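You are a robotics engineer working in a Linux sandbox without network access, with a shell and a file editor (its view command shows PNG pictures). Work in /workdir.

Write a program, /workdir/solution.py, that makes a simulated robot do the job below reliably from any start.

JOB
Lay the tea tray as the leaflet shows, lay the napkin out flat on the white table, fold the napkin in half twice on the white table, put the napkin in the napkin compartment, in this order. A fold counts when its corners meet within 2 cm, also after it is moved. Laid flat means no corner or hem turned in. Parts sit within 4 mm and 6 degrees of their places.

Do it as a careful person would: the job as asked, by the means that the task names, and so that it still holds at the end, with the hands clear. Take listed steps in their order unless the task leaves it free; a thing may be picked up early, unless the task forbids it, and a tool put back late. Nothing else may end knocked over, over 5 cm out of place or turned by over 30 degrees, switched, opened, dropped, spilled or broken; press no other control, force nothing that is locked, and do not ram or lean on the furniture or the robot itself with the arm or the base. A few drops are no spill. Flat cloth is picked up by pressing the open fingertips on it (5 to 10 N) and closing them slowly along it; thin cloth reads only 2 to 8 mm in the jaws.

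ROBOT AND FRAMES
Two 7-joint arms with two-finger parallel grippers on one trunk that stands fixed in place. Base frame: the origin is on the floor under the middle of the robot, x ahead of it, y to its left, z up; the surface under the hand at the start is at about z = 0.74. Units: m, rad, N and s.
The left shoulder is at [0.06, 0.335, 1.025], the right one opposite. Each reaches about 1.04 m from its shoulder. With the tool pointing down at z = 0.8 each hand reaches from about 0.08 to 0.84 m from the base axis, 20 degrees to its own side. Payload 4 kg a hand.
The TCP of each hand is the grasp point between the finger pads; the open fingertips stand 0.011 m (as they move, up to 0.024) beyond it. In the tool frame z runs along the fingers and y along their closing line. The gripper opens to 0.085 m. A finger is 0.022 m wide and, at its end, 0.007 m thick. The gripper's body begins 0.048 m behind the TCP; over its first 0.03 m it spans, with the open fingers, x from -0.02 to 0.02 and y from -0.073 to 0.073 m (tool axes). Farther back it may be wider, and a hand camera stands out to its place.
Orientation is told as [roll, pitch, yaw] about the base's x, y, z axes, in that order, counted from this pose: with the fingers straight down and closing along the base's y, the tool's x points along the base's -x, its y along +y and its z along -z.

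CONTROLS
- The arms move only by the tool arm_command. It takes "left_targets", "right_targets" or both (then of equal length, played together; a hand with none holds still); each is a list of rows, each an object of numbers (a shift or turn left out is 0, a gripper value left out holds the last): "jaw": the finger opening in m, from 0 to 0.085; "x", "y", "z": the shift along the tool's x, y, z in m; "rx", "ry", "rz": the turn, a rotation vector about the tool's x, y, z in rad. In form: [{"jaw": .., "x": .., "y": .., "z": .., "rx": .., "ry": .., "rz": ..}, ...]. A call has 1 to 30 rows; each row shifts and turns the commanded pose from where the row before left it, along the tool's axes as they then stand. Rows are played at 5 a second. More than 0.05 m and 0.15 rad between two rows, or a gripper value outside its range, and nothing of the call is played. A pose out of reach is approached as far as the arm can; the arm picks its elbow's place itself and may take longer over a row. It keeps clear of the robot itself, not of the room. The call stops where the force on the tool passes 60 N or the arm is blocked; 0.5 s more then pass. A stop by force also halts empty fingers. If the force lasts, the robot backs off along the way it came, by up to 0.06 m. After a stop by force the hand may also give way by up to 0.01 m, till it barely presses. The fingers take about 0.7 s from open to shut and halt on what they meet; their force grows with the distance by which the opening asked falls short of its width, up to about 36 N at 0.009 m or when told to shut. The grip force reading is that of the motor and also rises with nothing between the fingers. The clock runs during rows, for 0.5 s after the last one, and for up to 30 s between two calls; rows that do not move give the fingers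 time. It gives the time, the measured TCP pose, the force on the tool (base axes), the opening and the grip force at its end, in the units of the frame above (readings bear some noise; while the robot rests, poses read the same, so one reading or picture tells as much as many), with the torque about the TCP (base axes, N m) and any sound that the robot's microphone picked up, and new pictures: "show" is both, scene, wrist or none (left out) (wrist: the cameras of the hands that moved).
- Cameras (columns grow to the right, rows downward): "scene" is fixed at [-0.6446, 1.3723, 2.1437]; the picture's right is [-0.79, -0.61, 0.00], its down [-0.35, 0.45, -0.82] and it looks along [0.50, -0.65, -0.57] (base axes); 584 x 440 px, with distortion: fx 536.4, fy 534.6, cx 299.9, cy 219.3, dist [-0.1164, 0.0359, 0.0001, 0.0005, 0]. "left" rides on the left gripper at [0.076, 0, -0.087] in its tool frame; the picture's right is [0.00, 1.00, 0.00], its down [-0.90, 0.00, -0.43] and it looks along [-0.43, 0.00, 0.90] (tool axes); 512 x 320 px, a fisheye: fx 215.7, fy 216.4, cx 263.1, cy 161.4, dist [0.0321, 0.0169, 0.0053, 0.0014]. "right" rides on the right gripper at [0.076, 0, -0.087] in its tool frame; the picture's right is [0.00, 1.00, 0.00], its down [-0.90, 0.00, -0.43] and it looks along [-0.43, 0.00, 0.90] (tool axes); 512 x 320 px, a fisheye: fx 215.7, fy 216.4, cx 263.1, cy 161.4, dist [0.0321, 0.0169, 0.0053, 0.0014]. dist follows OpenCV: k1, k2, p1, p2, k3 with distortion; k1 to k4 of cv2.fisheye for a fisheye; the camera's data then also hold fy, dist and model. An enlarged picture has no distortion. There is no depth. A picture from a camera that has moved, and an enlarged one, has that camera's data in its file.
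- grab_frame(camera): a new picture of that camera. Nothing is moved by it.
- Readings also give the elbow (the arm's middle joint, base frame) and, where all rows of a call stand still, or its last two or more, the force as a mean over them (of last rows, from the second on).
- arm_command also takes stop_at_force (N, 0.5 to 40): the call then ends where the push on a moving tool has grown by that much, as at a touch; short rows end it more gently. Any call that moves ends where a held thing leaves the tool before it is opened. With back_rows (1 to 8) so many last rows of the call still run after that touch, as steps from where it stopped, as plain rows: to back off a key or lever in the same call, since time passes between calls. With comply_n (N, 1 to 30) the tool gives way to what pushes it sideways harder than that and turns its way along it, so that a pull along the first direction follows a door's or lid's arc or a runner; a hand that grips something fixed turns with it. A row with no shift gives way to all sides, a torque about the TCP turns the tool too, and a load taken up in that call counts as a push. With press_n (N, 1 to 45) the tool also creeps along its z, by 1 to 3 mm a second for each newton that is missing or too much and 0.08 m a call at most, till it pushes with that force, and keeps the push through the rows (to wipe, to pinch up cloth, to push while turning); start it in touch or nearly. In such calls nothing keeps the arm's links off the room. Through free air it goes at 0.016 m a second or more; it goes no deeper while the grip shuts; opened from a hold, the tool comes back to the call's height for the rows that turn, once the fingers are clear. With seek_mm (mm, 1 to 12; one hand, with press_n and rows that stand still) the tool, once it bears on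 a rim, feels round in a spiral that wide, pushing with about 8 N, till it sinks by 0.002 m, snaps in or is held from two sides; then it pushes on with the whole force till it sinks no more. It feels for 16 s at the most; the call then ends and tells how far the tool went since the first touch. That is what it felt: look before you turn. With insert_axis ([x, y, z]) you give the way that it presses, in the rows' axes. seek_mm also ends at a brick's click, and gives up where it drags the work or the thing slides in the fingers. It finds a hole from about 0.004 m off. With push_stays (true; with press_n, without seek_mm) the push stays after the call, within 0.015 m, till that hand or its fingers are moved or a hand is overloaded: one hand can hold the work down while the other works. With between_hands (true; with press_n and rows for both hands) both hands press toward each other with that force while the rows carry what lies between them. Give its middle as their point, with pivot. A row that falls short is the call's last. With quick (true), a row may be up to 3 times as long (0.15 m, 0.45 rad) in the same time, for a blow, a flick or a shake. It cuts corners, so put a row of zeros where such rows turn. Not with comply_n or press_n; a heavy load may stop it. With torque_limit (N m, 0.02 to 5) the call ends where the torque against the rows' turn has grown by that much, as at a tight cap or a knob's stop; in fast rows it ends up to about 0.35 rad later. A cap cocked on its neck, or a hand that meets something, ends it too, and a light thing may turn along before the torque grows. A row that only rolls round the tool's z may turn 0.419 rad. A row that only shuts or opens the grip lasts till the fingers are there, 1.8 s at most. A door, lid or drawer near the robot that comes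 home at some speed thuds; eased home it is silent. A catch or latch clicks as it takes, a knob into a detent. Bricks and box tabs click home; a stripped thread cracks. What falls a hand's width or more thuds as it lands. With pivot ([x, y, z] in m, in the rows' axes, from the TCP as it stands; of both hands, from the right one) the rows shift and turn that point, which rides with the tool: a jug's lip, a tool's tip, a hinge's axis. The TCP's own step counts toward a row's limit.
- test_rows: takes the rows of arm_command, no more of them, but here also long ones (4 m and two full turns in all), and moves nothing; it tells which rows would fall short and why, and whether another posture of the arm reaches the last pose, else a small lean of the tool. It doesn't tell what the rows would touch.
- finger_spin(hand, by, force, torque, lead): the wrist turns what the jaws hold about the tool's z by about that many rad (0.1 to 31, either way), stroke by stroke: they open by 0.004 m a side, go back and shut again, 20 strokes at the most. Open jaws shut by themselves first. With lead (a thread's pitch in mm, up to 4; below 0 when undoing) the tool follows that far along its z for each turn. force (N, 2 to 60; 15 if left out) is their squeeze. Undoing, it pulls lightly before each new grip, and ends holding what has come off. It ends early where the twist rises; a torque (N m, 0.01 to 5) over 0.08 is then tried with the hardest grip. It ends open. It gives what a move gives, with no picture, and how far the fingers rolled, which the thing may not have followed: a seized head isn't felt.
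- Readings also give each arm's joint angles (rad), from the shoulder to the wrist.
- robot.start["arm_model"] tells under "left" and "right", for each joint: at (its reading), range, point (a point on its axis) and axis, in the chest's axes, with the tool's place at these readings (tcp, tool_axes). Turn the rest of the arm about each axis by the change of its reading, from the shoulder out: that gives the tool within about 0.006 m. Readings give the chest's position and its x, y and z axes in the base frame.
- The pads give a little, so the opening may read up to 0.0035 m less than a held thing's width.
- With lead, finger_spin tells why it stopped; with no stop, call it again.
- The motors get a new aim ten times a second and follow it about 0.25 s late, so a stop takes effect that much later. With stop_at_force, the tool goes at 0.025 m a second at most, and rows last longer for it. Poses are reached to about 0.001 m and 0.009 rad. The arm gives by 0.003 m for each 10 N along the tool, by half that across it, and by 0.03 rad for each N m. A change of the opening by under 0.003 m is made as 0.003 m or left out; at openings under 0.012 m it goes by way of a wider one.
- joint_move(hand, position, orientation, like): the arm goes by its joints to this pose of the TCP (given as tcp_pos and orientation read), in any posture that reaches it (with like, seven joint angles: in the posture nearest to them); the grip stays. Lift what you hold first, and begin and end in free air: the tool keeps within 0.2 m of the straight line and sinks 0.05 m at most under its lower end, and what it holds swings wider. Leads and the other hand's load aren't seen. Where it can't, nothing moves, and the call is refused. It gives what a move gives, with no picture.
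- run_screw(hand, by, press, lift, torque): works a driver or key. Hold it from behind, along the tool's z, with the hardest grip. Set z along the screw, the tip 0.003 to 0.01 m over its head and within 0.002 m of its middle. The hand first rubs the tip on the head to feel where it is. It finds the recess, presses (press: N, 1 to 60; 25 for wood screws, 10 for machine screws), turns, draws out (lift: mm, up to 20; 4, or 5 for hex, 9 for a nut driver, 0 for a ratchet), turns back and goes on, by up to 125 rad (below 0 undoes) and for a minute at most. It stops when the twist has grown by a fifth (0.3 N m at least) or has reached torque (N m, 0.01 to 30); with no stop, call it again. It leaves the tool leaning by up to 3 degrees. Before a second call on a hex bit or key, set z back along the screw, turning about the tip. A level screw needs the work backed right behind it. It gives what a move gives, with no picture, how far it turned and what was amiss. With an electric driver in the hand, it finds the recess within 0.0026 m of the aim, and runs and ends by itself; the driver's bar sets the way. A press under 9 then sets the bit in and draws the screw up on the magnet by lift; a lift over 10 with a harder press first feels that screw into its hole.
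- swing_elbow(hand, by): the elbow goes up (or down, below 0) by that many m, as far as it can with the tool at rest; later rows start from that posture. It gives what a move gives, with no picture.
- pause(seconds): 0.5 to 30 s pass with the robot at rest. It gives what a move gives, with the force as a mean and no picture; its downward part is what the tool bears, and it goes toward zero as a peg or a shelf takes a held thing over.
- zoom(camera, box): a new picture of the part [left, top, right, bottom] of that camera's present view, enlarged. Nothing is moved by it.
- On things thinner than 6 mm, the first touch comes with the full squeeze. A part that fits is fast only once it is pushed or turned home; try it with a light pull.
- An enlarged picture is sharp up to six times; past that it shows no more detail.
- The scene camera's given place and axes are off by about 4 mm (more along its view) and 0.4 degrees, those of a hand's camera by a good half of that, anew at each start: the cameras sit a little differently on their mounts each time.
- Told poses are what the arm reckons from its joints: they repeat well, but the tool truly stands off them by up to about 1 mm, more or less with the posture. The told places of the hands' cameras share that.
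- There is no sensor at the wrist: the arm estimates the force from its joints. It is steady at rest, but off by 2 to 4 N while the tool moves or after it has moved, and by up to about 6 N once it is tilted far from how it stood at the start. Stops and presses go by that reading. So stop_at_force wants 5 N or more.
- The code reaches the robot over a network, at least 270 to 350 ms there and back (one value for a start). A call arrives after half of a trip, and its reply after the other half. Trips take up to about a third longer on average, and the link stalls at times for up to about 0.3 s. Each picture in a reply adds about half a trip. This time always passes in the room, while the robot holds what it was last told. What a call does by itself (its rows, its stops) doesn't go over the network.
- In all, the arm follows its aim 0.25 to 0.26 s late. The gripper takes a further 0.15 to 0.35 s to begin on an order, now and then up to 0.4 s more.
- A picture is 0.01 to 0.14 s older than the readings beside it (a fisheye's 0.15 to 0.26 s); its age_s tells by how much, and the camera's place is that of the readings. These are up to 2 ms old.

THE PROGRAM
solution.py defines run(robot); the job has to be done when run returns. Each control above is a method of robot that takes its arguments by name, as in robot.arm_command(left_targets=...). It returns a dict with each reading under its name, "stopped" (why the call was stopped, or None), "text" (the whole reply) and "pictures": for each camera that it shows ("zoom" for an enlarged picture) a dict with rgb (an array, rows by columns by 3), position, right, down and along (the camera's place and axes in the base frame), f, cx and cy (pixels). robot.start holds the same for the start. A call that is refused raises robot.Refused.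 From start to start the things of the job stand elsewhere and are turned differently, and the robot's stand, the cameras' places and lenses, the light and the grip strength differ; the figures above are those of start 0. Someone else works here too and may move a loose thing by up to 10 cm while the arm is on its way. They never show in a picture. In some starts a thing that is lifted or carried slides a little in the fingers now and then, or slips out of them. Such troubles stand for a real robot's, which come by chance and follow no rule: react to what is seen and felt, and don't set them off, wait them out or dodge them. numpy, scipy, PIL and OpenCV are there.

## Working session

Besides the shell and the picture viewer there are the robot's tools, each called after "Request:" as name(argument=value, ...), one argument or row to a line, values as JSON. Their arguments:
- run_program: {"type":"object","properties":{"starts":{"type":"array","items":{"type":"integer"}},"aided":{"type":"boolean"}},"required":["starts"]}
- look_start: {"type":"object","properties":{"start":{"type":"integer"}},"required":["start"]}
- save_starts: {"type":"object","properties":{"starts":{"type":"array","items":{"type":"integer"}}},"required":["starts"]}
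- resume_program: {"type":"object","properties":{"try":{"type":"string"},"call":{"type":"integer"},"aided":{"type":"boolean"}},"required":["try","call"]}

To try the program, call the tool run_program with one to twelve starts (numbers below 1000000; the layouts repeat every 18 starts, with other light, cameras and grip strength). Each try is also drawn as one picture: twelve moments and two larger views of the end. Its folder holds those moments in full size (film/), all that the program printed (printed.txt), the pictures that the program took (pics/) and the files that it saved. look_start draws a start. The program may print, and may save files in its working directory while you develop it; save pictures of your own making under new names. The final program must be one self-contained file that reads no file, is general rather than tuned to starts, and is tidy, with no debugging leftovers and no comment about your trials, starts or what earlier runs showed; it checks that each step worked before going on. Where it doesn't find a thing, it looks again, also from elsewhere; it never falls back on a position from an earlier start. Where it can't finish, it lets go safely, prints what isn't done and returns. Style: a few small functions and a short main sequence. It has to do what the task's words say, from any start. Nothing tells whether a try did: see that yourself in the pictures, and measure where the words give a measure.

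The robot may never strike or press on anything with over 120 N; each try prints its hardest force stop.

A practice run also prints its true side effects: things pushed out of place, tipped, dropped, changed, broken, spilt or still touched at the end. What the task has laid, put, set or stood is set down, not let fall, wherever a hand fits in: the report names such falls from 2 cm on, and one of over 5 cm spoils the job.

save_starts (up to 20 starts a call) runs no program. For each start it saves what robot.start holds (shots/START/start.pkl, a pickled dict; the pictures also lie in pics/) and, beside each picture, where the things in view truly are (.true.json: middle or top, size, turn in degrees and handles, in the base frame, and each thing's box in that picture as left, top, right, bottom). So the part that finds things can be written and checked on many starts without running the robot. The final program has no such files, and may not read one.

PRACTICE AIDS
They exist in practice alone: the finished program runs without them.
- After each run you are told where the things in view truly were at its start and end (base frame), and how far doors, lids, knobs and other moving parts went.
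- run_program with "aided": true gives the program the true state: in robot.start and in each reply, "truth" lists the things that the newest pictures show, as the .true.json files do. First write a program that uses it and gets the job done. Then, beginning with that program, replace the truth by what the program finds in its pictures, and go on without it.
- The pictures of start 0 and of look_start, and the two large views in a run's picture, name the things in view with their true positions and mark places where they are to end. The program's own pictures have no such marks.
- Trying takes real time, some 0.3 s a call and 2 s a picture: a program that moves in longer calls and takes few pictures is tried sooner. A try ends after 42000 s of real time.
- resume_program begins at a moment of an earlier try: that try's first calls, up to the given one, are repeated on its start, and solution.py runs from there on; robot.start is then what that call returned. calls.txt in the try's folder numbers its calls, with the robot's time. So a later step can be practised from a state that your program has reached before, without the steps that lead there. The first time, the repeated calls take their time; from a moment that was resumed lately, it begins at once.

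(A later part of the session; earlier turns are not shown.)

```bash
cd /workdir; cat src/fold.py src/hooks.py src/m6.py
```

```text
# ---------------------------------------------------------------- folding and stowing the napkin

# The doubled napkin lies a little askew, so that its near right corners hang over the table's edge and can be taken by their faces.
SKEW, OVERHANG = 0.2, 0.022
ALONG, ACROSS = toward(np.pi / 2 - SKEW), toward(-SKEW)

# The first fold's way down: how far before the end, how high, how far the fingers lean back.
DESCENT = ((0.175, 0.14, 0), (0.175, 0.075, 0.2), (0.1, 0.04, 0.45), (0.03, 0.02, 0.65), (0.012, 0.013, 0.65), (0, 0.008, 0.65))
# The second fold's way over: the part of the way, the height, the part of the right hand's half turn, the left hand's lean.
FLIP = ((0.03, 0.02, 0, 0.6), (0.12, 0.045, 0.1, 0.3), (0.32, 0.07, 0.35, -0.1), (0.52, 0.08, 0.6, -0.4),
        (0.77, 0.06, 0.85, -0.55), (0.93, 0.028, 1, -0.55), (1, 0.011, 1, -0.55))


def face_grip(hand, xy, up, way, lean):
    """The pose that has the shut fingertips over a point, closing along way and leaning that way."""
    return leaned(Pose(at(xy, TABLE_Z + up + TIPS), wrap(heading(way) + np.pi / 2, SIDE[hand] * np.pi, np.pi)), lean * way)


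def crease_grip(xy, up, turn, lean=0.65):
    """The right hand's pose on the first crease, leaning outward as far as it reaches and, past that, along the crease."""
    for tilt in [-a * ACROSS for a in np.arange(lean, 0.25, -0.03)] + [-min(lean, 0.25) * ACROSS + b * ALONG for b in np.arange(0, 1, 0.03)]:
        pose = leaned(Pose(at(xy, TABLE_Z + up + TIPS), -SKEW - np.pi * (0.5 + turn)), tilt)
        if norm(arm_span("right", pose)) < REACH:
            break
    return pose


class Folder(Napkin):
    """Folds the flat napkin and puts it in its compartment."""

    def take_measure(self, cloth):
        """Find out how the left camera sits, and with it just where the table ends."""
        self.rig.calibrate("left", at(cloth.centre, TABLE_Z + 0.002), 0.2, Cloth)
        self.edge = self.find_edge(np.array([self.edge, self.right + 0.34]), 0.05)

    def fold_once(self, cloth, corner):
        """Pinch up both ends of the middle thread, comb the hanging halves over the table's edge and lay them down.
        The right hand keeps its hold."""
        rig = self.rig
        ends = cloth.middle_row(Y, (0.016, 0.016))
        closing = heading(ends[0] - ends[1]) - np.pi / 2
        carry = self.pinch({h: Spot(xy, closing, -closing - SKEW, leeway=0) for h, xy in zip(HANDS, ends)}, jaw=0.042)
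        self.check_hold(HANDS)
        right = corner + 0.122 * ACROSS + 0.016 * ALONG
        left = right + (self.span() - 0.002) * ALONG
        paths = {"left": [leaned(carry["left"]._replace(p=at(left - back * ACROSS, TABLE_Z + TIPS + up)), -lean * ACROSS) for back, up, lean in DESCENT],
                 "right": [crease_grip(right - back * ACROSS, up, 0, lean) for back, up, lean in DESCENT]}
        self.hang({h: path[0] for h, path in paths.items()}, 0.05)
        rig.move({h: path[1:] for h, path in paths.items()}, step=0.03)
        self.check_hold(HANDS)
        wide = opened(rig.pose("left"), 0.03)
        rig.go("left", wide, shifted(wide, 0.012 * ACROSS, 0.012), shifted(wide, 0.01 * ACROSS, 0.07))
        return self.see("left", corner + NAPKIN * (ALONG / 2 + ACROSS / 4), 0.18)

    def take_by_faces(self, corner, way, lean=0.7):
        """Bring a finger of the left hand up under the corners that hang over the table's edge, and shut the other on them."""
        rig = self.rig

        def grip(depth, jaw=0.06):
            return opened(face_grip("left", np.array([self.edge - 0.015, (corner + depth * way)[1]]), 0.002, way, lean), jaw)

        over = shifted(grip(-0.007), -0.025 * X, 0.07)
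        rig.go("left", leaned(shifted(over, 0.08 * way, 0.1), -lean * way), over)
        corner = self.glance("left", corner, 0.06).corner_near(corner, unit(-ALONG - ACROSS if way[1] > 0 else Y - X))
        under = raised(grip(0.027), -0.05)
        rig.go("left", shifted(under, -0.025 * X), step=0.03)
        rig.go("left", under, *[grip(0.019, jaw) for jaw in (0.06, 0.048, 0.036, 0.024, 0.016, 0.008, 0, 0, 0)], step=0.012)
        self.check_hold(["left"])
        return corner

    def fold_twice(self, strip, corner):
        """Carry the right end of the doubled napkin over onto its left end."""
        rig = self.rig
        target = strip.outline[np.argmax(strip.outline @ (ALONG - ACROSS))]
        corner = self.take_by_faces(corner, ALONG)
        starts = {h: fingertips(rig.pose(h))[:2] for h in HANDS}

        def carry(steps):
            ends = {h: target + ((starts[h] - corner) @ ACROSS + aside) * ACROSS - depth * ALONG
                    for h, aside, depth in (("left", 0.003, 0.019), ("right", 0.009, 0.012))}
            xy = {h: [starts[h] + s * (ends[h] - starts[h]) for s, *_ in steps] for h in HANDS}
            rig.move({"left": [face_grip("left", c, up, ALONG, lean) for c, (_, up, _, lean) in zip(xy["left"], steps)],
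                      "right": [crease_grip(c - 0.008 * np.sin(np.pi * s) * ACROSS, up + 0.004, turn) for c, (s, up, turn, _) in zip(xy["right"], steps)]}, step=0.018)
            self.check_hold(HANDS)

        for steps in (FLIP[:4], FLIP[4:5]):
            carry(steps)
            target = self.glance("left", target, 0.06).corner_near(target, unit(ALONG - ACROSS))
        carry(FLIP[5:6])
        carry(FLIP[6:])
        self.let_go(["right"])
        self.let_go(["left"])
        self.clear()
        return self.see("left", target + NAPKIN / 4 * (ACROSS - ALONG), 0.13, TABLE_Z + 0.005)

    def fold(self, cloth):
        corner = np.array([self.edge - OVERHANG, max(0.02, self.right - 0.01, 0.31 - 0.8 * self.edge)])
        return self.fold_twice(self.fold_once(cloth, corner), corner)

    def slide_to_edge(self, square):
        """Press the folded napkin with the open fingers and slide it till its near hems hang over the table's edge."""
        left, right = square.middle_line(Y)
        along = unit(left - right)
        across = np.array([along[1], -along[0]])
        corner = square.corner_near(square.outline[np.argmax(square.outline @ (along - across))], unit(along - across))
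        start = corner - 0.058 * along + 0.042 * across
        end = np.array([self.edge - OVERHANG + 0.042, max(start[1], 0.6 - 0.9 * self.edge)])
        turn = wrap(np.pi / 2 - heading(along))
        self.touch({"left": Spot(start, heading(along), turn, end - start, 0)}, TABLE_Z + 0.009, 0.075)
        pose = self.rig.pose("left")
        slide = self.rig.rows({"left": [shifted(pose, end - start)._replace(yaw=pose.yaw + turn)]}, 0.006)
        self.rig.play({"left": [STILL] * 6 + slide["left"] + [STILL]}, press_n=7)
        self.lift_off(["left"])
        return self.see("left", end + 0.026 * X - 0.01 * Y, 0.13, TABLE_Z + 0.005)

    def scoop(self, square, lean=0.8):
        """Slide a finger of the right hand under the last crease and shut the other on it."""
        crease, hem = square.middle_line(-Y)
        inward = unit(hem - crease)
        before, under = (face_grip("right", crease + depth * inward, 0.0055, inward, lean) for depth in (-0.022, 0.012))
        before = opened(before, 0.03)
        self.rig.go("right", leaned(shifted(before, 0.03 * inward, 0.1), -0.4 * inward), raised(before, 0.04), raised(before, 0.01), before)
        self.rig.go("right", *[opened(under, jaw) for jaw in (0.03, 0.024, 0.018, 0.012, 0.006, 0, 0)], step=0.007)
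        self.check_hold(["right"])

    def stow(self, square, compartment):
        """The right hand leads the napkin over the tray's rim by its last crease, while the left one keeps its four corners together."""
        rig, ways = self.rig, {"left": toward(SKEW - np.pi / 2), "right": Y}
        square = self.slide_to_edge(square)
        self.take_by_faces(square.outline[np.argmax(square.outline @ (Y - X))], ways["left"])
        self.scoop(square)
        starts = {h: fingertips(rig.pose(h))[:2] for h in HANDS}
        shift = compartment - square.centre
        for offset, up, lean in ((-0.005 * Y, 0.02, 0.7), (shift + 0.24 * Y, 0.03, 0.5), (shift + 0.02 * Y, 0.028, 0.4), (shift, 0.012, 0.4)):
            rig.move({h: [face_grip(h, starts[h] + offset, up, ways[h], 0.7 if h == "left" else lean)] for h in HANDS}, step=0.018)
            self.check_hold(HANDS)
        self.let_go(["right"], -Y)
        self.let_go(["left"])
        self.clear()
        return self.see("right", compartment, 0.13, FLOOR_Z + 0.005)


# ---- development hooks
import time, os, builtins, json
T0=time.time(); N=[0]; RIG=[None]
def log(*a):
    with open('log.txt','a') as f: builtins.print(*a,file=f)
def print(*a): log('PRINT',*a)
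def tr(rig,name):
    t=[t for t in (getattr(rig,'reply',{}).get('truth') or rig.robot.start.get('truth') or []) if t['name']==name]
    return t[0] if t else None
def variant(n):
    for k in range(1000):
        try: os.mkdir(f'/workdir/tmp/var/{k}'); return k%n
        except FileExistsError: pass
def rep(rig,tag,hands=HANDS):
    r=rig.last
    log(tag,'t',r.get('time'),'real %.0f'%(time.time()-T0),*[f"| {h[0]} jaw {1000*r[h+'_gripper_width']:.1f} p {np.round(r[h+'_tcp_pos'],3).tolist()} yaw {np.degrees(rig.pose(h).yaw):.0f} tilt {np.degrees(norm(rig.pose(h).tilt)):.0f} F {np.round(r[h+'_contact_force']).astype(int).tolist()}" for h in hands])
def hook(cls,name,before=None,after=None):
    f=getattr(cls,name)
    def g(self,*a,**k):
        if before: before(self,*a,**k)
        r=f(self,*a,**k)
        if after: after(self,r,*a,**k)
        return r
    setattr(cls,name,g)
hook(Rig,'__init__',after=lambda s,r,*a: RIG.__setitem__(0,s))
WALL=[]
def _played(s,r,*a,**k):
    if not WALL: t=tr(s,'white table'); WALL.append(t['top'][1]-0.69 if t else -9)
    if s.last['right_elbow'][1]-WALL[0]<0.13: log('  ELBOW gap %.3f'%(s.last['right_elbow'][1]-WALL[0]),'t',s.last['time'])
    if r: log('  STOPPED',r[:110])
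    for l in s.last['text'].split('\n'):
        if 'out of reach' in l: log('  REACH t',s.last['time'],l[:5],l[l.find('row'):][:160],s.last[l[:5].strip()+'_joint angles'] if l[:5].strip() in HANDS else '')
hook(Rig,'play',after=_played)
def corner_note(n):
    c=np.array(n['own_corners']); d=norm(c[:,None]-c[None])
    if d.max()<0.08:
        c=c[ORDER or np.argsort(-c[:,2])]; e=np.round(1000*(c-c.mean(0))).astype(int)
        return 'SPREAD %.0f x %s y %s z %s'%(1000*d.max(),e[:,0].tolist(),e[:,1].tolist(),np.round(1000*(c[:,2]-TABLE_Z)).astype(int).tolist())
    if n['lies_open']>0.4 and np.sort(d,1)[:,1].max()<0.05:
        pr=[(ORDER[1],ORDER[0]),(ORDER[2],ORDER[3])] if ORDER else [(i,j) for i in range(4) for j in range(i) if d[i,j]<0.05]
        return 'PAIRS %s'%[np.round(1000*(c[i]-c[j])).astype(int).tolist() for i,j in pr]
    return 'open %.2f hems %s z %s'%(n['lies_open'],np.round(1000*norm(c-np.roll(c,1,0))).astype(int).tolist(),np.round(1000*(c[:,2]-TABLE_Z)).astype(int).tolist())
def _cloth(s,r,plan):
    if plan.xy.shape[0]<180: return
    im=np.ascontiguousarray(np.clip(plan.colours()[...,::-1]*170,0,255).astype(np.uint8))
    ij=lambda q:tuple(int(round(v)) for v in ((np.array(q[:2])-plan.xy[0,0])/plan.res)[::-1])
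    for q in s.outline[::4]: cv2.circle(im,ij(q),0,(0,0,255))
    n=tr(RIG[0],'napkin')
    if n:
        for k,q in enumerate(n['own_corners']): cv2.circle(im,ij(q),4,(255,0,0),1); cv2.putText(im,str(k),tuple(np.add(ij(q),(5,0)).tolist()),0,0.5,(255,0,0))
    lo=np.maximum(np.array(ij(s.outline.min(0)))-30,0); hi=np.array(ij(s.outline.max(0)))+30
    cv2.imwrite(f'v{N[0]:02d}.png',im[lo[1]:hi[1],lo[0]:hi[0]])
    try:
        log('VIEW',N[0],'t',RIG[0].last.get('time'),'area %.2f'%s.share,'sides',np.round(1000*norm(s.corners()-np.roll(s.corners(),1,0))).astype(int).tolist(),'misfit',np.round(1000*np.array(s.misfit(NAPKIN,NAPKIN))).astype(int).tolist()[:2],
        'over %.0f %.0f'%(1000*s.overhang(-X),1000*s.overhang(Y)) if s.share<0.6 else '',corner_note(n) if n else '','top %.0f'%(1000*(n['top_z']-TABLE_Z)) if n else '')
    except Exception as e: log('VIEW',N[0],e)
    N[0]+=1
def tray_note(rig,tray):
    rig.reply=rig.robot.grab_frame(camera='scene'); out=[]
    t=tr(rig,'tea tray')
    for p in PARTS:
        n=tr(rig,p.name)
        if n and t: out.append('%.1f'%(1000*norm(np.array(n['centre'][:2])-t['centre'][:2]-p.place)))
    log('TRAY off',*out,'real %.0f'%(time.time()-T0))
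class _Spy:
    def __init__(s,robot): s.r=robot
    def __getattr__(s,k): return getattr(s.r,k)
    def zoom(s,**k):
        RIG[0].reply=s.r.zoom(**k); return RIG[0].reply
    def swing_elbow(s,**k):
        e=RIG[0].last['right_elbow']; r=s.r.swing_elbow(**k); log('  swing',np.round(e,2).tolist(),'->',np.round(r['right_elbow'],2).tolist()); return r
    def joint_move(s,**k):
        log('  settle',k['hand'],RIG[0].last[k['hand']+'_joint angles']); return s.r.joint_move(**k)
hook(Rig,'__init__',after=lambda s,r,robot: setattr(s,'robot',_Spy(robot)))
if 'Cloth' in globals():
    hook(Cloth,'__init__',after=_cloth)
    hook(Hands,'stretch',after=lambda s,r,span: log('  stretch to %.3f got %.3f'%(span,s.span())))
    for _n in ('untangle','lay_by','unbend','fold_once','fold_twice','stow'): hook(Folder,_n,before=lambda s,*a,_n=_n,**k: log('DO',_n,'real %.0f'%(time.time()-T0),*([np.round(a[0].inward,1).tolist()] if _n=='lay_by' else [])))
    hook(Hands,'pinch',after=lambda s,r,spots,**k: rep(s.rig,'  pinched',list(spots)))
VAR={}; ORDER=[]; SN=[0]
def snap(rig,tag,cam='right'):
    rig.reply=rig.robot.grab_frame(camera=cam); n=tr(rig,'napkin')
    cv2.imwrite(f's{SN[0]:02d}_{tag}.png',rig.reply['pictures'][cam]['rgb'][...,::-1]); SN[0]+=1
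    if n: log('   snap',tag,'jaw %.1f'%(1000*rig.width(cam)),corner_note(n))
def _order(s,*a):
    c=np.array(tr(s.rig,'napkin')['own_corners']); r=np.argsort(c[:,1]); R,L=sorted(r[:2],key=lambda i:c[i,0]),sorted(r[2:],key=lambda i:c[i,0])
    ORDER[:]=[int(i) for i in (R[1],R[0],L[0],L[1])]; log('ORDER ABCD',ORDER,'z',np.round(1000*(c[ORDER,2]-TABLE_Z)).astype(int).tolist())
if 'Folder' in globals():
    hook(Folder,'fold_once',before=lambda *a: _order(*a))
    hook(Folder,'spread',before=lambda s: ORDER.clear())
    hook(Folder,'find_edge',after=lambda s,r,*a: log('edge err %.1f'%(1000*(r-tr(s.rig,'white table')['top'][0]+0.35))))
    STAGE=['']; REF=[None]; CAP=[1e9]; ZN=[0]
    def trace(rig,tag,cam='left'):
        rig.reply=rig.robot.grab_frame(camera=cam); n=tr(rig,'napkin')
        if n and ORDER:
            c=np.array(n['own_corners'])[ORDER]
            if REF[0] is None: REF[0]=at(c[3],TABLE_Z)
            e=np.round(1000*(c-REF[0])).astype(int); d=norm(c[:,None]-c[None]).max()
            log('   tr %-9s'%tag,'jaws %.1f %.1f'%(1000*rig.width('left'),1000*rig.width('right')),'B-A',(e[1]-e[0]).tolist(),'C-D',(e[2]-e[3]).tolist(),'D',e[3].tolist(),*(['A-D',(e[0]-e[3]).tolist(),'S %.0f'%(1000*d)] if d<0.06 else []))
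    def stage(name):
        def f(s,*a,**k): STAGE[0]=name; REF[0]=None
        return f
    hook(Folder,'fold_twice',before=stage('fold2'),after=stage(''))
    hook(Folder,'stow',before=stage('stow'),after=stage(''))
    hook(Folder,'recover',before=stage(''))
    hook(Hands,'check_hold',after=lambda s,r,hands,*a: STAGE[0] and trace(s.rig,STAGE[0]))
    hook(Hands,'let_go',after=lambda s,r,hands,*a: STAGE[0] and trace(s.rig,'let '+hands[0]))
    def _looked(s,pic,hand,centre,half):
        n=tr(s,'napkin')
        with open('looks.jsonl','a') as f: builtins.print(json.dumps(dict(k=ZN[0],view=N[0],stage=STAGE[0],hand=hand,centre=centre.tolist(),half=half,order=list(ORDER),napkin=n,cam={k:np.array(v).tolist() for k,v in pic.items() if k!='rgb'})),file=f)
        ZN[0]+=1
    hook(Rig,'look',after=_looked)
    def _near(s,r,xy,out):
        n=tr(RIG[0],'napkin')
        if n and ORDER:
            c=np.array(n['own_corners'])[ORDER]; c=c[norm(c[:,:2]-r)<0.035]
            log('   corner seen; true at',np.round(1000*(c[:,:2]-r)).astype(int).tolist())
    hook(Cloth,'corner_near',after=_near)
    class TimeUp(Exception): pass
    def _cap(s):
        if time.time()-T0>CAP[0]: raise TimeUp()
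    hook(Folder,'find',before=_cap)
    def close_looks(s,square,hand,z):
        c=square.corners(); STAGE[0]='close'
        for w in (Y-X,-Y-X):
            try: s.see(hand,c[np.argmax(c@w)],0.05,z)
            except Setback as e: log('close look',e)
        STAGE[0]=''
    def _gap(s,r,xy,inward):
        c=np.array(tr(RIG[0],'napkin')['own_corners']); k=np.argmin(norm(c[:,:2]-xy))
        GAPS.append('c%d gap %.1f z %.0f in %.0f'%(k,1000*r[1],1000*(c[k,2]-TABLE_Z),1000*(c[k,:2]-r[0])@inward))
        if r[1]>0.0055: cv2.imwrite(f'c{N[0]:02d}_{k}.png',s.plan.rgb[...,::-1])
    GAPS=[]
    hook(Cloth,'corner_gap',after=_gap)
    hook(Folder,'mend_corners',before=lambda *a: GAPS.clear(),after=lambda *a: log('  gaps',' | '.join(GAPS)))
def run(robot):
    rig = Rig(robot); CAP[0]=5600
    rig.settle()
    try:
        rig.go('left', Pose(np.array([0.42,0.5,1.05]), np.pi, jaw=.085))
        tray=Tray(rig)
        for part in PARTS: tray.lay(part)
        tray_note(rig,tray)
        nap=Folder(rig,tray.xy)
    except Setback as e:
        log('TRAY FAILED',e); return
    for cycle in range(4):
        try:
            cloth=nap.spread()
            log('FLAT')
            if cycle==0: nap.take_measure(cloth); cloth=nap.find()
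            square=nap.fold(cloth)
            close_looks(nap,square,'left',TABLE_Z+0.003)
            square=nap.stow(square,tray.xy-0.06*X)
            close_looks(nap,square,'right',FLOOR_Z+0.003)
            log('DONE real %.0f'%(time.time()-T0))
            if time.time()-T0>4000: break
        except Setback as e:
            log('SETBACK',e); nap.recover()
        except TimeUp:
            log('TIME UP'); break
    nap.clear()
    tray_note(rig,tray)
```

```bash
cd /workdir; cat lg2.sh; ls; nproc
```

```text
#!/bin/bash
# lg2.sh NNN starts... : compact log
n=$1; shift
for s in "$@"; do d=/workdir/runs/${n}_start$s; echo "== $s"; sed -E -e 's/, /,/g; s/ F \[[-0-9,]*\]//g; s/ t [0-9.]+//; s/ real [0-9]+//; s/ p \[([0-9.]+),([-0-9.]+),[0-9.]+\]/ (\1,\2)/g; s/ tilt 0//g; s/ sides \[[0-9,]*\]//; s/ over [-0-9]+ [-0-9]+ open [0-9.]+//; s/  open [0-9.]+//; s/^VIEW /V/; s/; the commanded.*//' $d/log.txt | grep -v 'settle\|stretch\|changed by as much\|PRINT.*stopped in' | awk '{k=$0; sub(/^V[0-9]+ /,"",k); sub(/misfit.*hems/,"",k); if(k!=p) print; p=k}' | cut -c1-${W:-150}; grep -A8 Traceback $d/printed.txt 2>/dev/null; done
__pycache__
jaw.py
kin.py
ld.py
lg.sh
lg2.sh
lib.py
meas.py
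mk.sh
mk1.py
mock.py
mont.py
pics
runs
seq.py
shots
show.sh
solution.py
src
src_ctx4
src_ctx5
src_ctx6
src_ctx7
src_ctx8
src_ctx9
start0
tmp
tools_mont.py
2
```

```bash
cd /workdir; cp -r src src_ctx10; for d in runs/066_start*; do echo "== $d"; grep -E "tr |SPREAD|DO fold|DO stow|SETBACK|DONE" $d/log.txt | sed -E 's/ t [0-9.]+ area.*SPREAD/ SPREAD/; s/, /,/g' | awk '{k=$0; sub(/^VIEW [0-9]+ /,"",k); if(k!=p) print; p=k}' | cut -c1-120; done | head -220
```

```text
== runs/066_start0
== runs/066_start10
== runs/066_start11
SETBACK the napkin would not lie flat
== runs/066_start13
SETBACK the napkin would not lie flat
== runs/066_start14
DO fold_once real 1709
DO fold_twice real 1875
   tr fold2     jaws 1.9 1.9 B-A [1,-3,3] C-D [-2,-3,2] D [0,0,1]
   tr fold2     jaws 1.9 1.9 B-A [2,1,1] C-D [-1,-3,2] D [-4,-2,1]
   tr fold2     jaws 1.9 2.4 B-A [3,1,0] C-D [0,-2,2] D [-4,-2,1] A-D [-3,-26,46] S 53
   tr fold2     jaws 1.9 2.4 B-A [4,0,0] C-D [0,-1,8] D [-1,1,1] A-D [-2,-14,29] S 32
   tr let right jaws 1.9 30.4 B-A [3,0,0] C-D [0,-1,7] D [-1,1,1] A-D [-4,-14,29] S 32
   tr let left  jaws 30.1 30.4 B-A [7,5,1] C-D [0,-1,1] D [-3,0,1] A-D [-3,-2,2] S 9
VIEW 16 SPREAD 9 x [-3,4,0,0] y [-2,3,-1,0] z [3,4,2,1] top 28
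DO stow real 2118
VIEW 17 SPREAD 9 x [-4,2,0,1] y [-3,3,-1,0] z [-3,-1,-4,-7] top 29
   tr stow      jaws 2.9 84.8 B-A [4,2,1] C-D [1,1,2] D [0,0,13] A-D [-2,2,5] S 7
   tr stow      jaws 2.9 3.2 B-A [4,2,1] C-D [1,1,2] D [0,0,13] A-D [-2,2,5] S 7
   tr stow      jaws 2.9 2.9 B-A [4,2,1] C-D [1,1,2] D [0,-6,31] A-D [-2,2,5] S 7
   tr stow      jaws 2.9 2.9 B-A [4,3,1] C-D [1,1,2] D [105,-305,40] A-D [-2,1,6] S 8
   tr stow      jaws 2.9 2.9 B-A [4,2,1] C-D [1,1,2] D [105,-526,40] A-D [-2,2,5] S 7
   tr stow      jaws 2.9 3.2 B-A [4,2,1] C-D [1,2,2] D [106,-546,24] A-D [-2,3,5] S 8
   tr let right jaws 2.9 30.1 B-A [4,2,1] C-D [1,1,2] D [106,-545,24] A-D [-2,2,5] S 7
   tr let left  jaws 29.6 30.1 B-A [1,4,0] C-D [1,-4,5] D [102,-526,1] A-D [0,-7,7] S 10
VIEW 18 SPREAD 10 x [-1,1,1,-1] y [-3,1,0,4] z [8,8,6,1] top 23
DONE real 2471
VIEW 19 SPREAD 10 x [-1,1,1,-1] y [-3,1,0,4] z [8,8,6,1] top 23
== runs/066_start16
DO fold_once real 1633
DO fold_twice real 1773
SETBACK the napkin is not in view
SETBACK the napkin would not lie flat
== runs/066_start17
DO fold_once real 1991
DO fold_twice real 2130
   tr fold2     jaws 1.9 1.9 B-A [2,-3,4] C-D [-2,-9,6] D [0,0,1]
   tr fold2     jaws 1.9 1.9 B-A [2,1,3] C-D [-2,-9,5] D [-3,-3,1]
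   tr fold2     jaws 1.9 1.9 B-A [3,2,2] C-D [-2,-9,5] D [-3,-3,1]
   tr fold2     jaws 1.9 1.9 B-A [5,1,2] C-D [-2,-9,5] D [-3,-3,1] A-D [3,-24,48] S 56
   tr fold2     jaws 1.9 2.2 B-A [6,1,2] C-D [-1,-8,2] D [-4,-3,1] A-D [7,-9,31] S 36
   tr let right jaws 1.9 30.3 B-A [6,1,2] C-D [-1,-8,5] D [-6,-4,1] A-D [6,-8,31] S 36
   tr let left  jaws 30.0 30.3 B-A [12,5,-5] C-D [-1,-8,6] D [-7,-5,1] A-D [4,5,5] S 25
VIEW 19 SPREAD 25 x [-1,11,-6,-5] y [3,8,-10,-2] z [6,1,7,1] top 19
DO stow real 2366
VIEW 20 SPREAD 25 x [-2,10,-5,-2] y [2,10,-10,-2] z [2,-2,2,-8] top 19
   tr stow      jaws 3.3 85.1 B-A [13,9,2] C-D [-2,-2,-1] D [0,0,19] A-D [1,6,10] S 27
   tr stow      jaws 3.3 2.2 B-A [13,8,2] C-D [-2,-2,-1] D [0,0,19] A-D [1,7,10] S 27
   tr stow      jaws 3.3 1.9 B-A [13,9,2] C-D [-2,-2,-1] D [1,-3,29] A-D [1,6,10] S 27
   tr stow      jaws 3.3 1.9 B-A [13,8,2] C-D [-2,-1,0] D [102,-209,43] A-D [1,7,10] S 26
   tr stow      jaws 3.3 1.9 B-A [13,8,2] C-D [-2,-1,-1] D [101,-430,41] A-D [1,7,9] S 26
   tr stow      jaws 3.3 3.3 B-A [14,8,1] C-D [-1,-1,0] D [103,-448,26] A-D [1,7,10] S 25
   tr let right jaws 3.3 30.3 B-A [13,8,1] C-D [-1,-2,0] D [103,-448,26] A-D [1,6,10] S 25
   tr let left  jaws 30.0 30.3 B-A [11,10,-3] C-D [-1,-3,2] D [96,-443,7] A-D [4,6,7] S 25
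VIEW 21 SPREAD 25 x [-1,10,-6,-5] y [1,11,-8,-5] z [14,11,9,7] top 25
DONE real 2717
VIEW 22 SPREAD 25 x [-1,10,-6,-5] y [1,11,-8,-5] z [14,11,9,7] top 25
DO fold_once real 3926
DO fold_twice real 4052
   tr fold2     jaws 1.9 1.9 B-A [0,-5,7] C-D [-1,-7,2] D [0,0,3]
   tr fold2     jaws 1.9 1.9 B-A [2,3,6] C-D [1,-8,2] D [-6,-3,3]
   tr fold2     jaws 1.9 1.9 B-A [2,3,5] C-D [1,-7,2] D [-6,-3,3]
   tr fold2     jaws 1.9 2.2 B-A [4,2,4] C-D [0,-7,2] D [-5,0,3] A-D [-3,-29,41] S 52
   tr fold2     jaws 1.9 2.2 B-A [4,2,3] C-D [0,-6,3] D [-1,7,3] A-D [-4,-21,26] S 35
   tr let right jaws 1.9 30.3 B-A [4,2,3] C-D [0,-6,3] D [-1,7,3] A-D [-6,-21,26] S 35
   tr let left  jaws 30.0 30.3 B-A [6,5,-6] C-D [0,-6,1] D [-2,6,1] A-D [-6,-9,8] S 13
VIEW 36 SPREAD 13 x [-5,2,2,2] y [-4,1,-1,5] z [9,3,2,1] top 14
DO stow real 4262
VIEW 37 SPREAD 14 x [-5,2,2,2] y [-5,1,-1,4] z [3,0,-1,-5] top 14
   tr stow      jaws 4.4 84.7 B-A [7,4,2] C-D [-1,-2,-2] D [0,0,21] A-D [-11,-5,-1] S 12
   tr stow      jaws 4.4 2.2 B-A [7,4,2] C-D [-1,-3,-2] D [0,1,21] A-D [-11,-6,-1] S 13
   tr stow      jaws 3.0 1.9 B-A [7,4,1] C-D [-1,-2,-1] D [1,-4,33] A-D [-11,-5,0] S 12
   tr stow      jaws 3.0 1.9 B-A [8,4,2] C-D [-2,-2,-1] D [101,-210,47] A-D [-12,-5,-1] S 13
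   tr stow      jaws 3.0 1.9 B-A [7,3,1] C-D [-1,-3,-1] D [101,-430,44] A-D [-11,-5,0] S 12
   tr stow      jaws 3.3 3.0 B-A [7,3,1] C-D [-1,-2,-2] D [101,-450,32] A-D [-11,-5,-1] S 12
   tr let right jaws 3.3 29.6 B-A [7,3,1] C-D [-1,-2,-2] D [101,-450,32] A-D [-11,-5,-1] S 12
   tr let left  jaws 30.0 29.6 B-A [7,7,-3] C-D [0,-6,2] D [93,-438,28] A-D [-5,-17,4] S 18
VIEW 38 SPREAD 18 x [-4,3,1,1] y [-9,-2,2,8] z [32,29,30,28] top 32
DONE real 4612
== runs/066_start2
DO fold_once real 2043
DO fold_twice real 2170
   tr fold2     jaws 2.0 2.0 B-A [6,-1,0] C-D [-1,2,3] D [0,0,1]
   tr fold2     jaws 2.0 2.0 B-A [5,-1,-2] C-D [-1,1,3] D [-2,-2,1]
   tr fold2     jaws 2.0 2.0 B-A [6,-2,-2] C-D [-1,2,3] D [-2,-2,1]
   tr fold2     jaws 2.0 2.0 B-A [6,-2,-2] C-D [0,2,4] D [-2,-1,1] A-D [-3,-23,46] S 52
   tr fold2     jaws 2.0 2.0 B-A [5,-2,-2] C-D [0,2,4] D [-1,1,1] A-D [0,-9,30] S 31
   tr let right jaws 2.0 30.0 B-A [6,-2,-2] C-D [1,3,4] D [-2,1,1] A-D [-1,-9,30] S 31
   tr let left  jaws 30.0 30.0 B-A [5,6,-2] C-D [0,3,2] D [-3,0,1] A-D [-7,-4,4] S 10
VIEW 21 SPREAD 10 x [-5,0,2,2] y [-4,2,3,0] z [5,3,3,1] top 18
DO stow real 2387
VIEW 22 SPREAD 12 x [-5,0,1,4] y [-4,2,3,1] z [-3,-4,-4,-9] top 17
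   tr stow      jaws 2.8 85.3 B-A [7,4,3] C-D [2,3,3] D [0,0,21] A-D [-12,-1,3] S 15
   tr stow      jaws 2.8 2.4 B-A [7,4,3] C-D [2,2,3] D [0,1,21] A-D [-12,-2,3] S 15
   tr stow      jaws 2.4 2.0 B-A [6,5,2] C-D [2,3,3] D [1,-4,35] A-D [-11,-2,4] S 14
   tr stow      jaws 2.4 2.0 B-A [6,4,3] C-D [2,3,3] D [101,-216,47] A-D [-11,-1,3] S 14
   tr stow      jaws 2.4 2.0 B-A [6,5,3] C-D [2,3,3] D [101,-435,45] A-D [-11,-2,3] S 14
   tr stow      jaws 2.4 2.4 B-A [6,4,3] C-D [1,3,3] D [103,-455,30] A-D [-12,-1,3] S 14
   tr let right jaws 2.4 30.4 B-A [6,4,3] C-D [2,3,3] D [102,-455,30] A-D [-11,-1,3] S 14
   tr let left  jaws 29.5 30.4 B-A [4,4,-1] C-D [1,0,4] D [92,-441,7] A-D [-4,-6,5] S 9
VIEW 23 SPREAD 9 x [-3,1,2,1] y [-4,0,2,2] z [12,11,11,7] top 20
DONE real 2701
VIEW 24 SPREAD 9 x [-3,2,1,1] y [-4,2,0,2] z [12,11,11,7] top 20
DO fold_once real 3730
DO fold_twice real 3858
   tr fold2     jaws 1.5 1.5 B-A [4,-6,6] C-D [2,-7,11] D [0,0,1]
   tr fold2     jaws 1.5 1.5 B-A [5,2,5] C-D [2,-7,11] D [-3,-2,1]
   tr fold2     jaws 1.5 1.5 B-A [5,2,4] C-D [3,-6,11] D [-3,-2,1]
   tr fold2     jaws 1.5 2.0 B-A [8,1,4] C-D [3,-6,11] D [-3,-2,1] A-D [0,-24,44] S 54
   tr fold2     jaws 1.5 2.0 B-A [9,1,4] C-D [2,-6,11] D [0,3,1] A-D [0,-14,29] S 37
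   tr let right jaws 1.5 30.0 B-A [9,1,4] C-D [1,-6,11] D [0,3,1] A-D [-4,-14,29] S 36
   tr let left  jaws 29.5 30.0 B-A [13,7,-1] C-D [0,-3,5] D [-1,3,1] A-D [-7,-4,6] S 15
VIEW 37 SPREAD 15 x [-7,6,0,0] y [-3,4,-2,1] z [7,6,6,1] top 17
DO stow real 4054
VIEW 38 SPREAD 15 x [-7,5,0,1] y [-4,5,-1,0] z [0,1,-1,-6] top 17
   tr stow      jaws 3.2 85.3 B-A [11,5,4] C-D [0,2,3] D [0,0,18] A-D [-8,3,6] S 13
   tr stow      jaws 3.2 2.4 B-A [11,5,4] C-D [-1,2,3] D [0,0,18] A-D [-8,3,6] S 13
   tr stow      jaws 2.8 2.4 B-A [11,6,3] C-D [0,2,4] D [0,-4,28] A-D [-8,2,7] S 13
   tr stow      jaws 2.8 2.4 B-A [11,6,3] C-D [0,2,4] D [98,-214,42] A-D [-7,2,7] S 13
   tr stow      jaws 2.8 2.4 B-A [11,6,3] C-D [0,2,3] D [99,-435,40] A-D [-8,2,6] S 13
   tr stow      jaws 2.8 2.4 B-A [11,6,4] C-D [0,2,3] D [98,-455,26] A-D [-8,2,6] S 13
   tr let right jaws 2.8 30.4 B-A [11,6,4] C-D [0,2,3] D [98,-455,26] A-D [-8,2,6] S 13
   tr let left  jaws 29.5 30.4 B-A [10,6,-3] C-D [1,3,4] D [92,-453,7] A-D [-5,6,5] S 13
VIEW 39 SPREAD 13 x [-5,5,1,0] y [1,7,-2,-5] z [12,9,11,7] top 25
DONE real 4385
== runs/066_start3
DO fold_once real 1474
DO fold_twice real 1617
   tr fold2     jaws 2.3 2.0 B-A [-6,4,-3] C-D [6,2,11] D [0,0,1]
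   tr fold2     jaws 2.0 2.0 B-A [-6,-1,-6] C-D [5,3,11] D [-5,-6,1]
   tr fold2     jaws 2.0 2.0 B-A [-7,-2,-5] C-D [6,2,11] D [-5,-5,1]
   tr fold2     jaws 2.0 2.0 B-A [-7,-1,-5] C-D [7,3,12] D [-4,-4,1] A-D [7,-23,47] S 53
   tr fold2     jaws 2.0 2.0 B-A [-7,-2,-5] C-D [5,2,11] D [-2,4,1] A-D [8,-14,30] S 34
   tr let right jaws 2.0 30.0 B-A [-6,-2,-5] C-D [5,1,12] D [-2,5,1] A-D [7,-15,30] S 34
   tr let left  jaws 30.0 30.0 B-A [-3,-1,-2] C-D [4,3,7] D [-2,5,1] A-D [2,-6,7] S 11
VIEW 15 SPREAD 11 x [1,-2,3,-1] y [-4,-5,6,3] z [8,6,8,1] top 16
DO stow real 1853
VIEW 16 SPREAD 14 x [0,-2,1,3] y [-4,-5,6,2] z [2,-1,2,-10] top 14
   tr stow      jaws 2.7 85.0 B-A [1,1,-1] C-D [3,6,7] D [0,0,14] A-D [-3,-1,2] S 10
   tr stow      jaws 2.7 3.5 B-A [1,0,-1] C-D [3,6,7] D [0,0,14] A-D [-3,0,2] S 10
   tr stow      jaws 2.7 2.3 B-A [1,0,0] C-D [4,6,7] D [1,-5,30] A-D [-3,-1,2] S 11
   tr stow      jaws 2.7 2.3 B-A [1,0,-1] C-D [3,7,8] D [102,-121,40] A-D [-3,0,3] S 11
   tr stow      jaws 2.7 2.3 B-A [1,0,-1] C-D [4,7,7] D [102,-341,39] A-D [-3,0,2] S 11
   tr stow      jaws 2.7 2.7 B-A [1,0,-1] C-D [4,7,8] D [102,-360,25] A-D [-3,0,3] S 11
   tr let right jaws 2.7 29.6 B-A [1,1,-1] C-D [4,6,8] D [102,-360,25] A-D [-3,-1,3] S 11
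   tr let left  jaws 29.6 29.6 B-A [1,2,-2] C-D [7,-3,13] D [98,-341,23] A-D [-3,-18,7] S 20
VIEW 17 SPREAD 20 x [-4,-3,7,-1] y [-9,-7,6,9] z [30,28,36,23] top 36
DONE real 2224
VIEW 18 SPREAD 20 x [7,-4,-3,-1] y [6,-9,-7,9] z [36,30,28,23] top 36
== runs/066_start5
== runs/066_start7
DO fold_once real 1672
DO fold_twice real 1828
   tr fold2     jaws 2.0 2.0 B-A [-1,-3,5] C-D [1,-6,1] D [0,0,1]
   tr fold2     jaws 2.0 2.0 B-A [1,2,3] C-D [1,-7,1] D [-6,-5,1]
   tr fold2     jaws 2.0 2.0 B-A [1,3,3] C-D [2,-7,1] D [-6,-5,1]
   tr fold2     jaws 2.0 2.0 B-A [3,2,2] C-D [2,-7,1] D [-6,-3,1] A-D [3,-26,40] S 49
   tr fold2     jaws 2.0 2.0 B-A [4,1,2] C-D [0,-4,1] D [-4,1,1] A-D [4,-13,24] S 30
   tr let right jaws 2.0 29.9 B-A [4,2,3] C-D [1,-4,1] D [-7,2,1] A-D [2,-15,23] S 30
   tr let left  jaws 29.9 29.9 B-A [3,4,0] C-D [0,-3,1] D [-7,2,1] A-D [1,-7,8] S 11
VIEW 16 SPREAD 11 x [0,3,-1,-1] y [-4,0,0,3] z [9,9,2,1] top 12
DO stow real 2058
VIEW 17 SPREAD 17 x [-4,-2,2,3] y [-3,2,-2,4] z [-3,-2,-14,-17] top 13
   tr stow      jaws 2.9 85.3 B-A [3,3,1] C-D [-3,-1,1] D [0,0,19] A-D [-3,-4,0] S 5
   tr stow      jaws 2.9 2.3 B-A [4,2,2] C-D [-4,-1,0] D [1,0,19] A-D [-4,-3,-1] S 5
   tr stow      jaws 2.9 2.0 B-A [4,3,2] C-D [-4,-2,0] D [1,-5,36] A-D [-4,-4,-1] S 6
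   tr stow      jaws 2.9 2.0 B-A [4,3,2] C-D [-4,-1,0] D [105,-161,47] A-D [-4,-3,-1] S 5
   tr stow      jaws 2.9 2.0 B-A [4,2,1] C-D [-4,-1,1] D [104,-382,45] A-D [-4,-3,0] S 5
   tr stow      jaws 2.9 2.9 B-A [4,2,2] C-D [-3,-1,0] D [105,-400,31] A-D [-4,-3,-1] S 5
   tr let right jaws 2.9 29.6 B-A [4,3,2] C-D [-4,-1,0] D [105,-401,31] A-D [-4,-3,-1] S 5
   tr let left  jaws 29.6 29.6 B-A [3,6,0] C-D [-2,-9,9] D [95,-384,8] A-D [5,-11,19] S 23
VIEW 18 SPREAD 23 x [2,5,-5,-3] y [-5,1,-3,6] z [27,27,17,8] top 29
DONE real 2393
VIEW 19 SPREAD 23 x [2,5,-5,-3] y [-5,1,-3,6] z [27,27,17,8] top 29
VIEW 23 SPREAD 37 x [9,8,-17,-1] y [10,-2,-16,9] z [2,2,1,0] top 28
VIEW 24 SPREAD 38 x [10,9,-17,-1] y [10,-3,-17,8] z [2,1,1,0] top 27
VIEW 25 SPREAD 56 x [16,17,3,-36] y [-12,3,-2,11] z [2,1,1,1] top 32
VIEW 26 SPREAD 60 x [17,18,4,-37] y [-13,2,-3,14] z [3,1,1,1] top 32
VIEW 27 SPREAD 39 x [9,13,-2,-21] y [-13,1,-1,11] z [11,3,1,0] top 41
VIEW 28 SPREAD 36 x [0,19,-3,-15] y [16,-11,-4,0] z [3,1,0,0] top 31
== runs/066_start8
DO fold_once real 4813
DO fold_twice real 4942
   tr fold2     jaws 2.0 2.0 B-A [0,-4,5] C-D [0,-5,5] D [0,0,1]
   tr fold2     jaws 2.0 2.0 B-A [2,2,4] C-D [0,-6,5] D [-4,-2,1]
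   tr fold2     jaws 2.0 2.0 B-A [2,3,4] C-D [0,-5,3] D [-4,-2,1]
   tr fold2     jaws 2.0 2.4 B-A [3,2,4] C-D [0,-6,3] D [-4,-1,1] A-D [1,-25,44] S 53
   tr fold2     jaws 2.0 2.8 B-A [4,2,3] C-D [0,-3,5] D [0,4,1] A-D [-1,-14,28] S 33
   tr let right jaws 2.0 29.5 B-A [4,1,3] C-D [1,-4,5] D [-3,4,1] A-D [-2,-14,27] S 33
   tr let left  jaws 30.0 29.5 B-A [8,7,-8] C-D [0,-3,1] D [-3,4,1] A-D [-9,-8,8] S 14
VIEW 39 SPREAD 14 x [-6,2,3,3] y [-5,2,0,3] z [9,1,2,1] top 19
DO stow real 5117
VIEW 40 SPREAD 13 x [-7,2,3,3] y [-5,3,0,4] z [-3,-6,-5,-7] top 16
   tr stow      jaws 4.1 85.3 B-A [7,5,3] C-D [-1,-1,0] D [0,0,19] A-D [-12,-5,1] S 13
   tr stow      jaws 4.1 9.7 B-A [7,5,3] C-D [-1,-1,0] D [0,0,19] A-D [-12,-5,1] S 13
   tr stow      jaws 2.4 9.7 B-A [7,5,4] C-D [-1,-1,0] D [0,-6,34] A-D [-12,-4,0] S 13
   tr stow      jaws 2.4 9.7 B-A [7,6,4] C-D [0,-1,0] D [100,-269,46] A-D [-12,-5,0] S 13
   tr stow      jaws 2.4 9.7 B-A [7,5,4] C-D [-1,0,0] D [101,-491,43] A-D [-12,-4,0] S 13
   tr stow      jaws 2.4 9.7 B-A [7,5,3] C-D [-1,0,0] D [102,-514,31] A-D [-12,-4,0] S 13
   tr let right jaws 2.4 30.4 B-A [7,5,3] C-D [-1,-1,-1] D [102,-513,31] A-D [-12,-4,0] S 13
   tr let left  jaws 29.5 30.4 B-A [4,9,-7] C-D [-1,-1,6] D [97,-498,18] A-D [-4,-7,13] S 15
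VIEW 41 SPREAD 15 x [-3,1,0,1] y [-6,4,1,2] z [31,24,24,18] top 31
DONE real 5373
```

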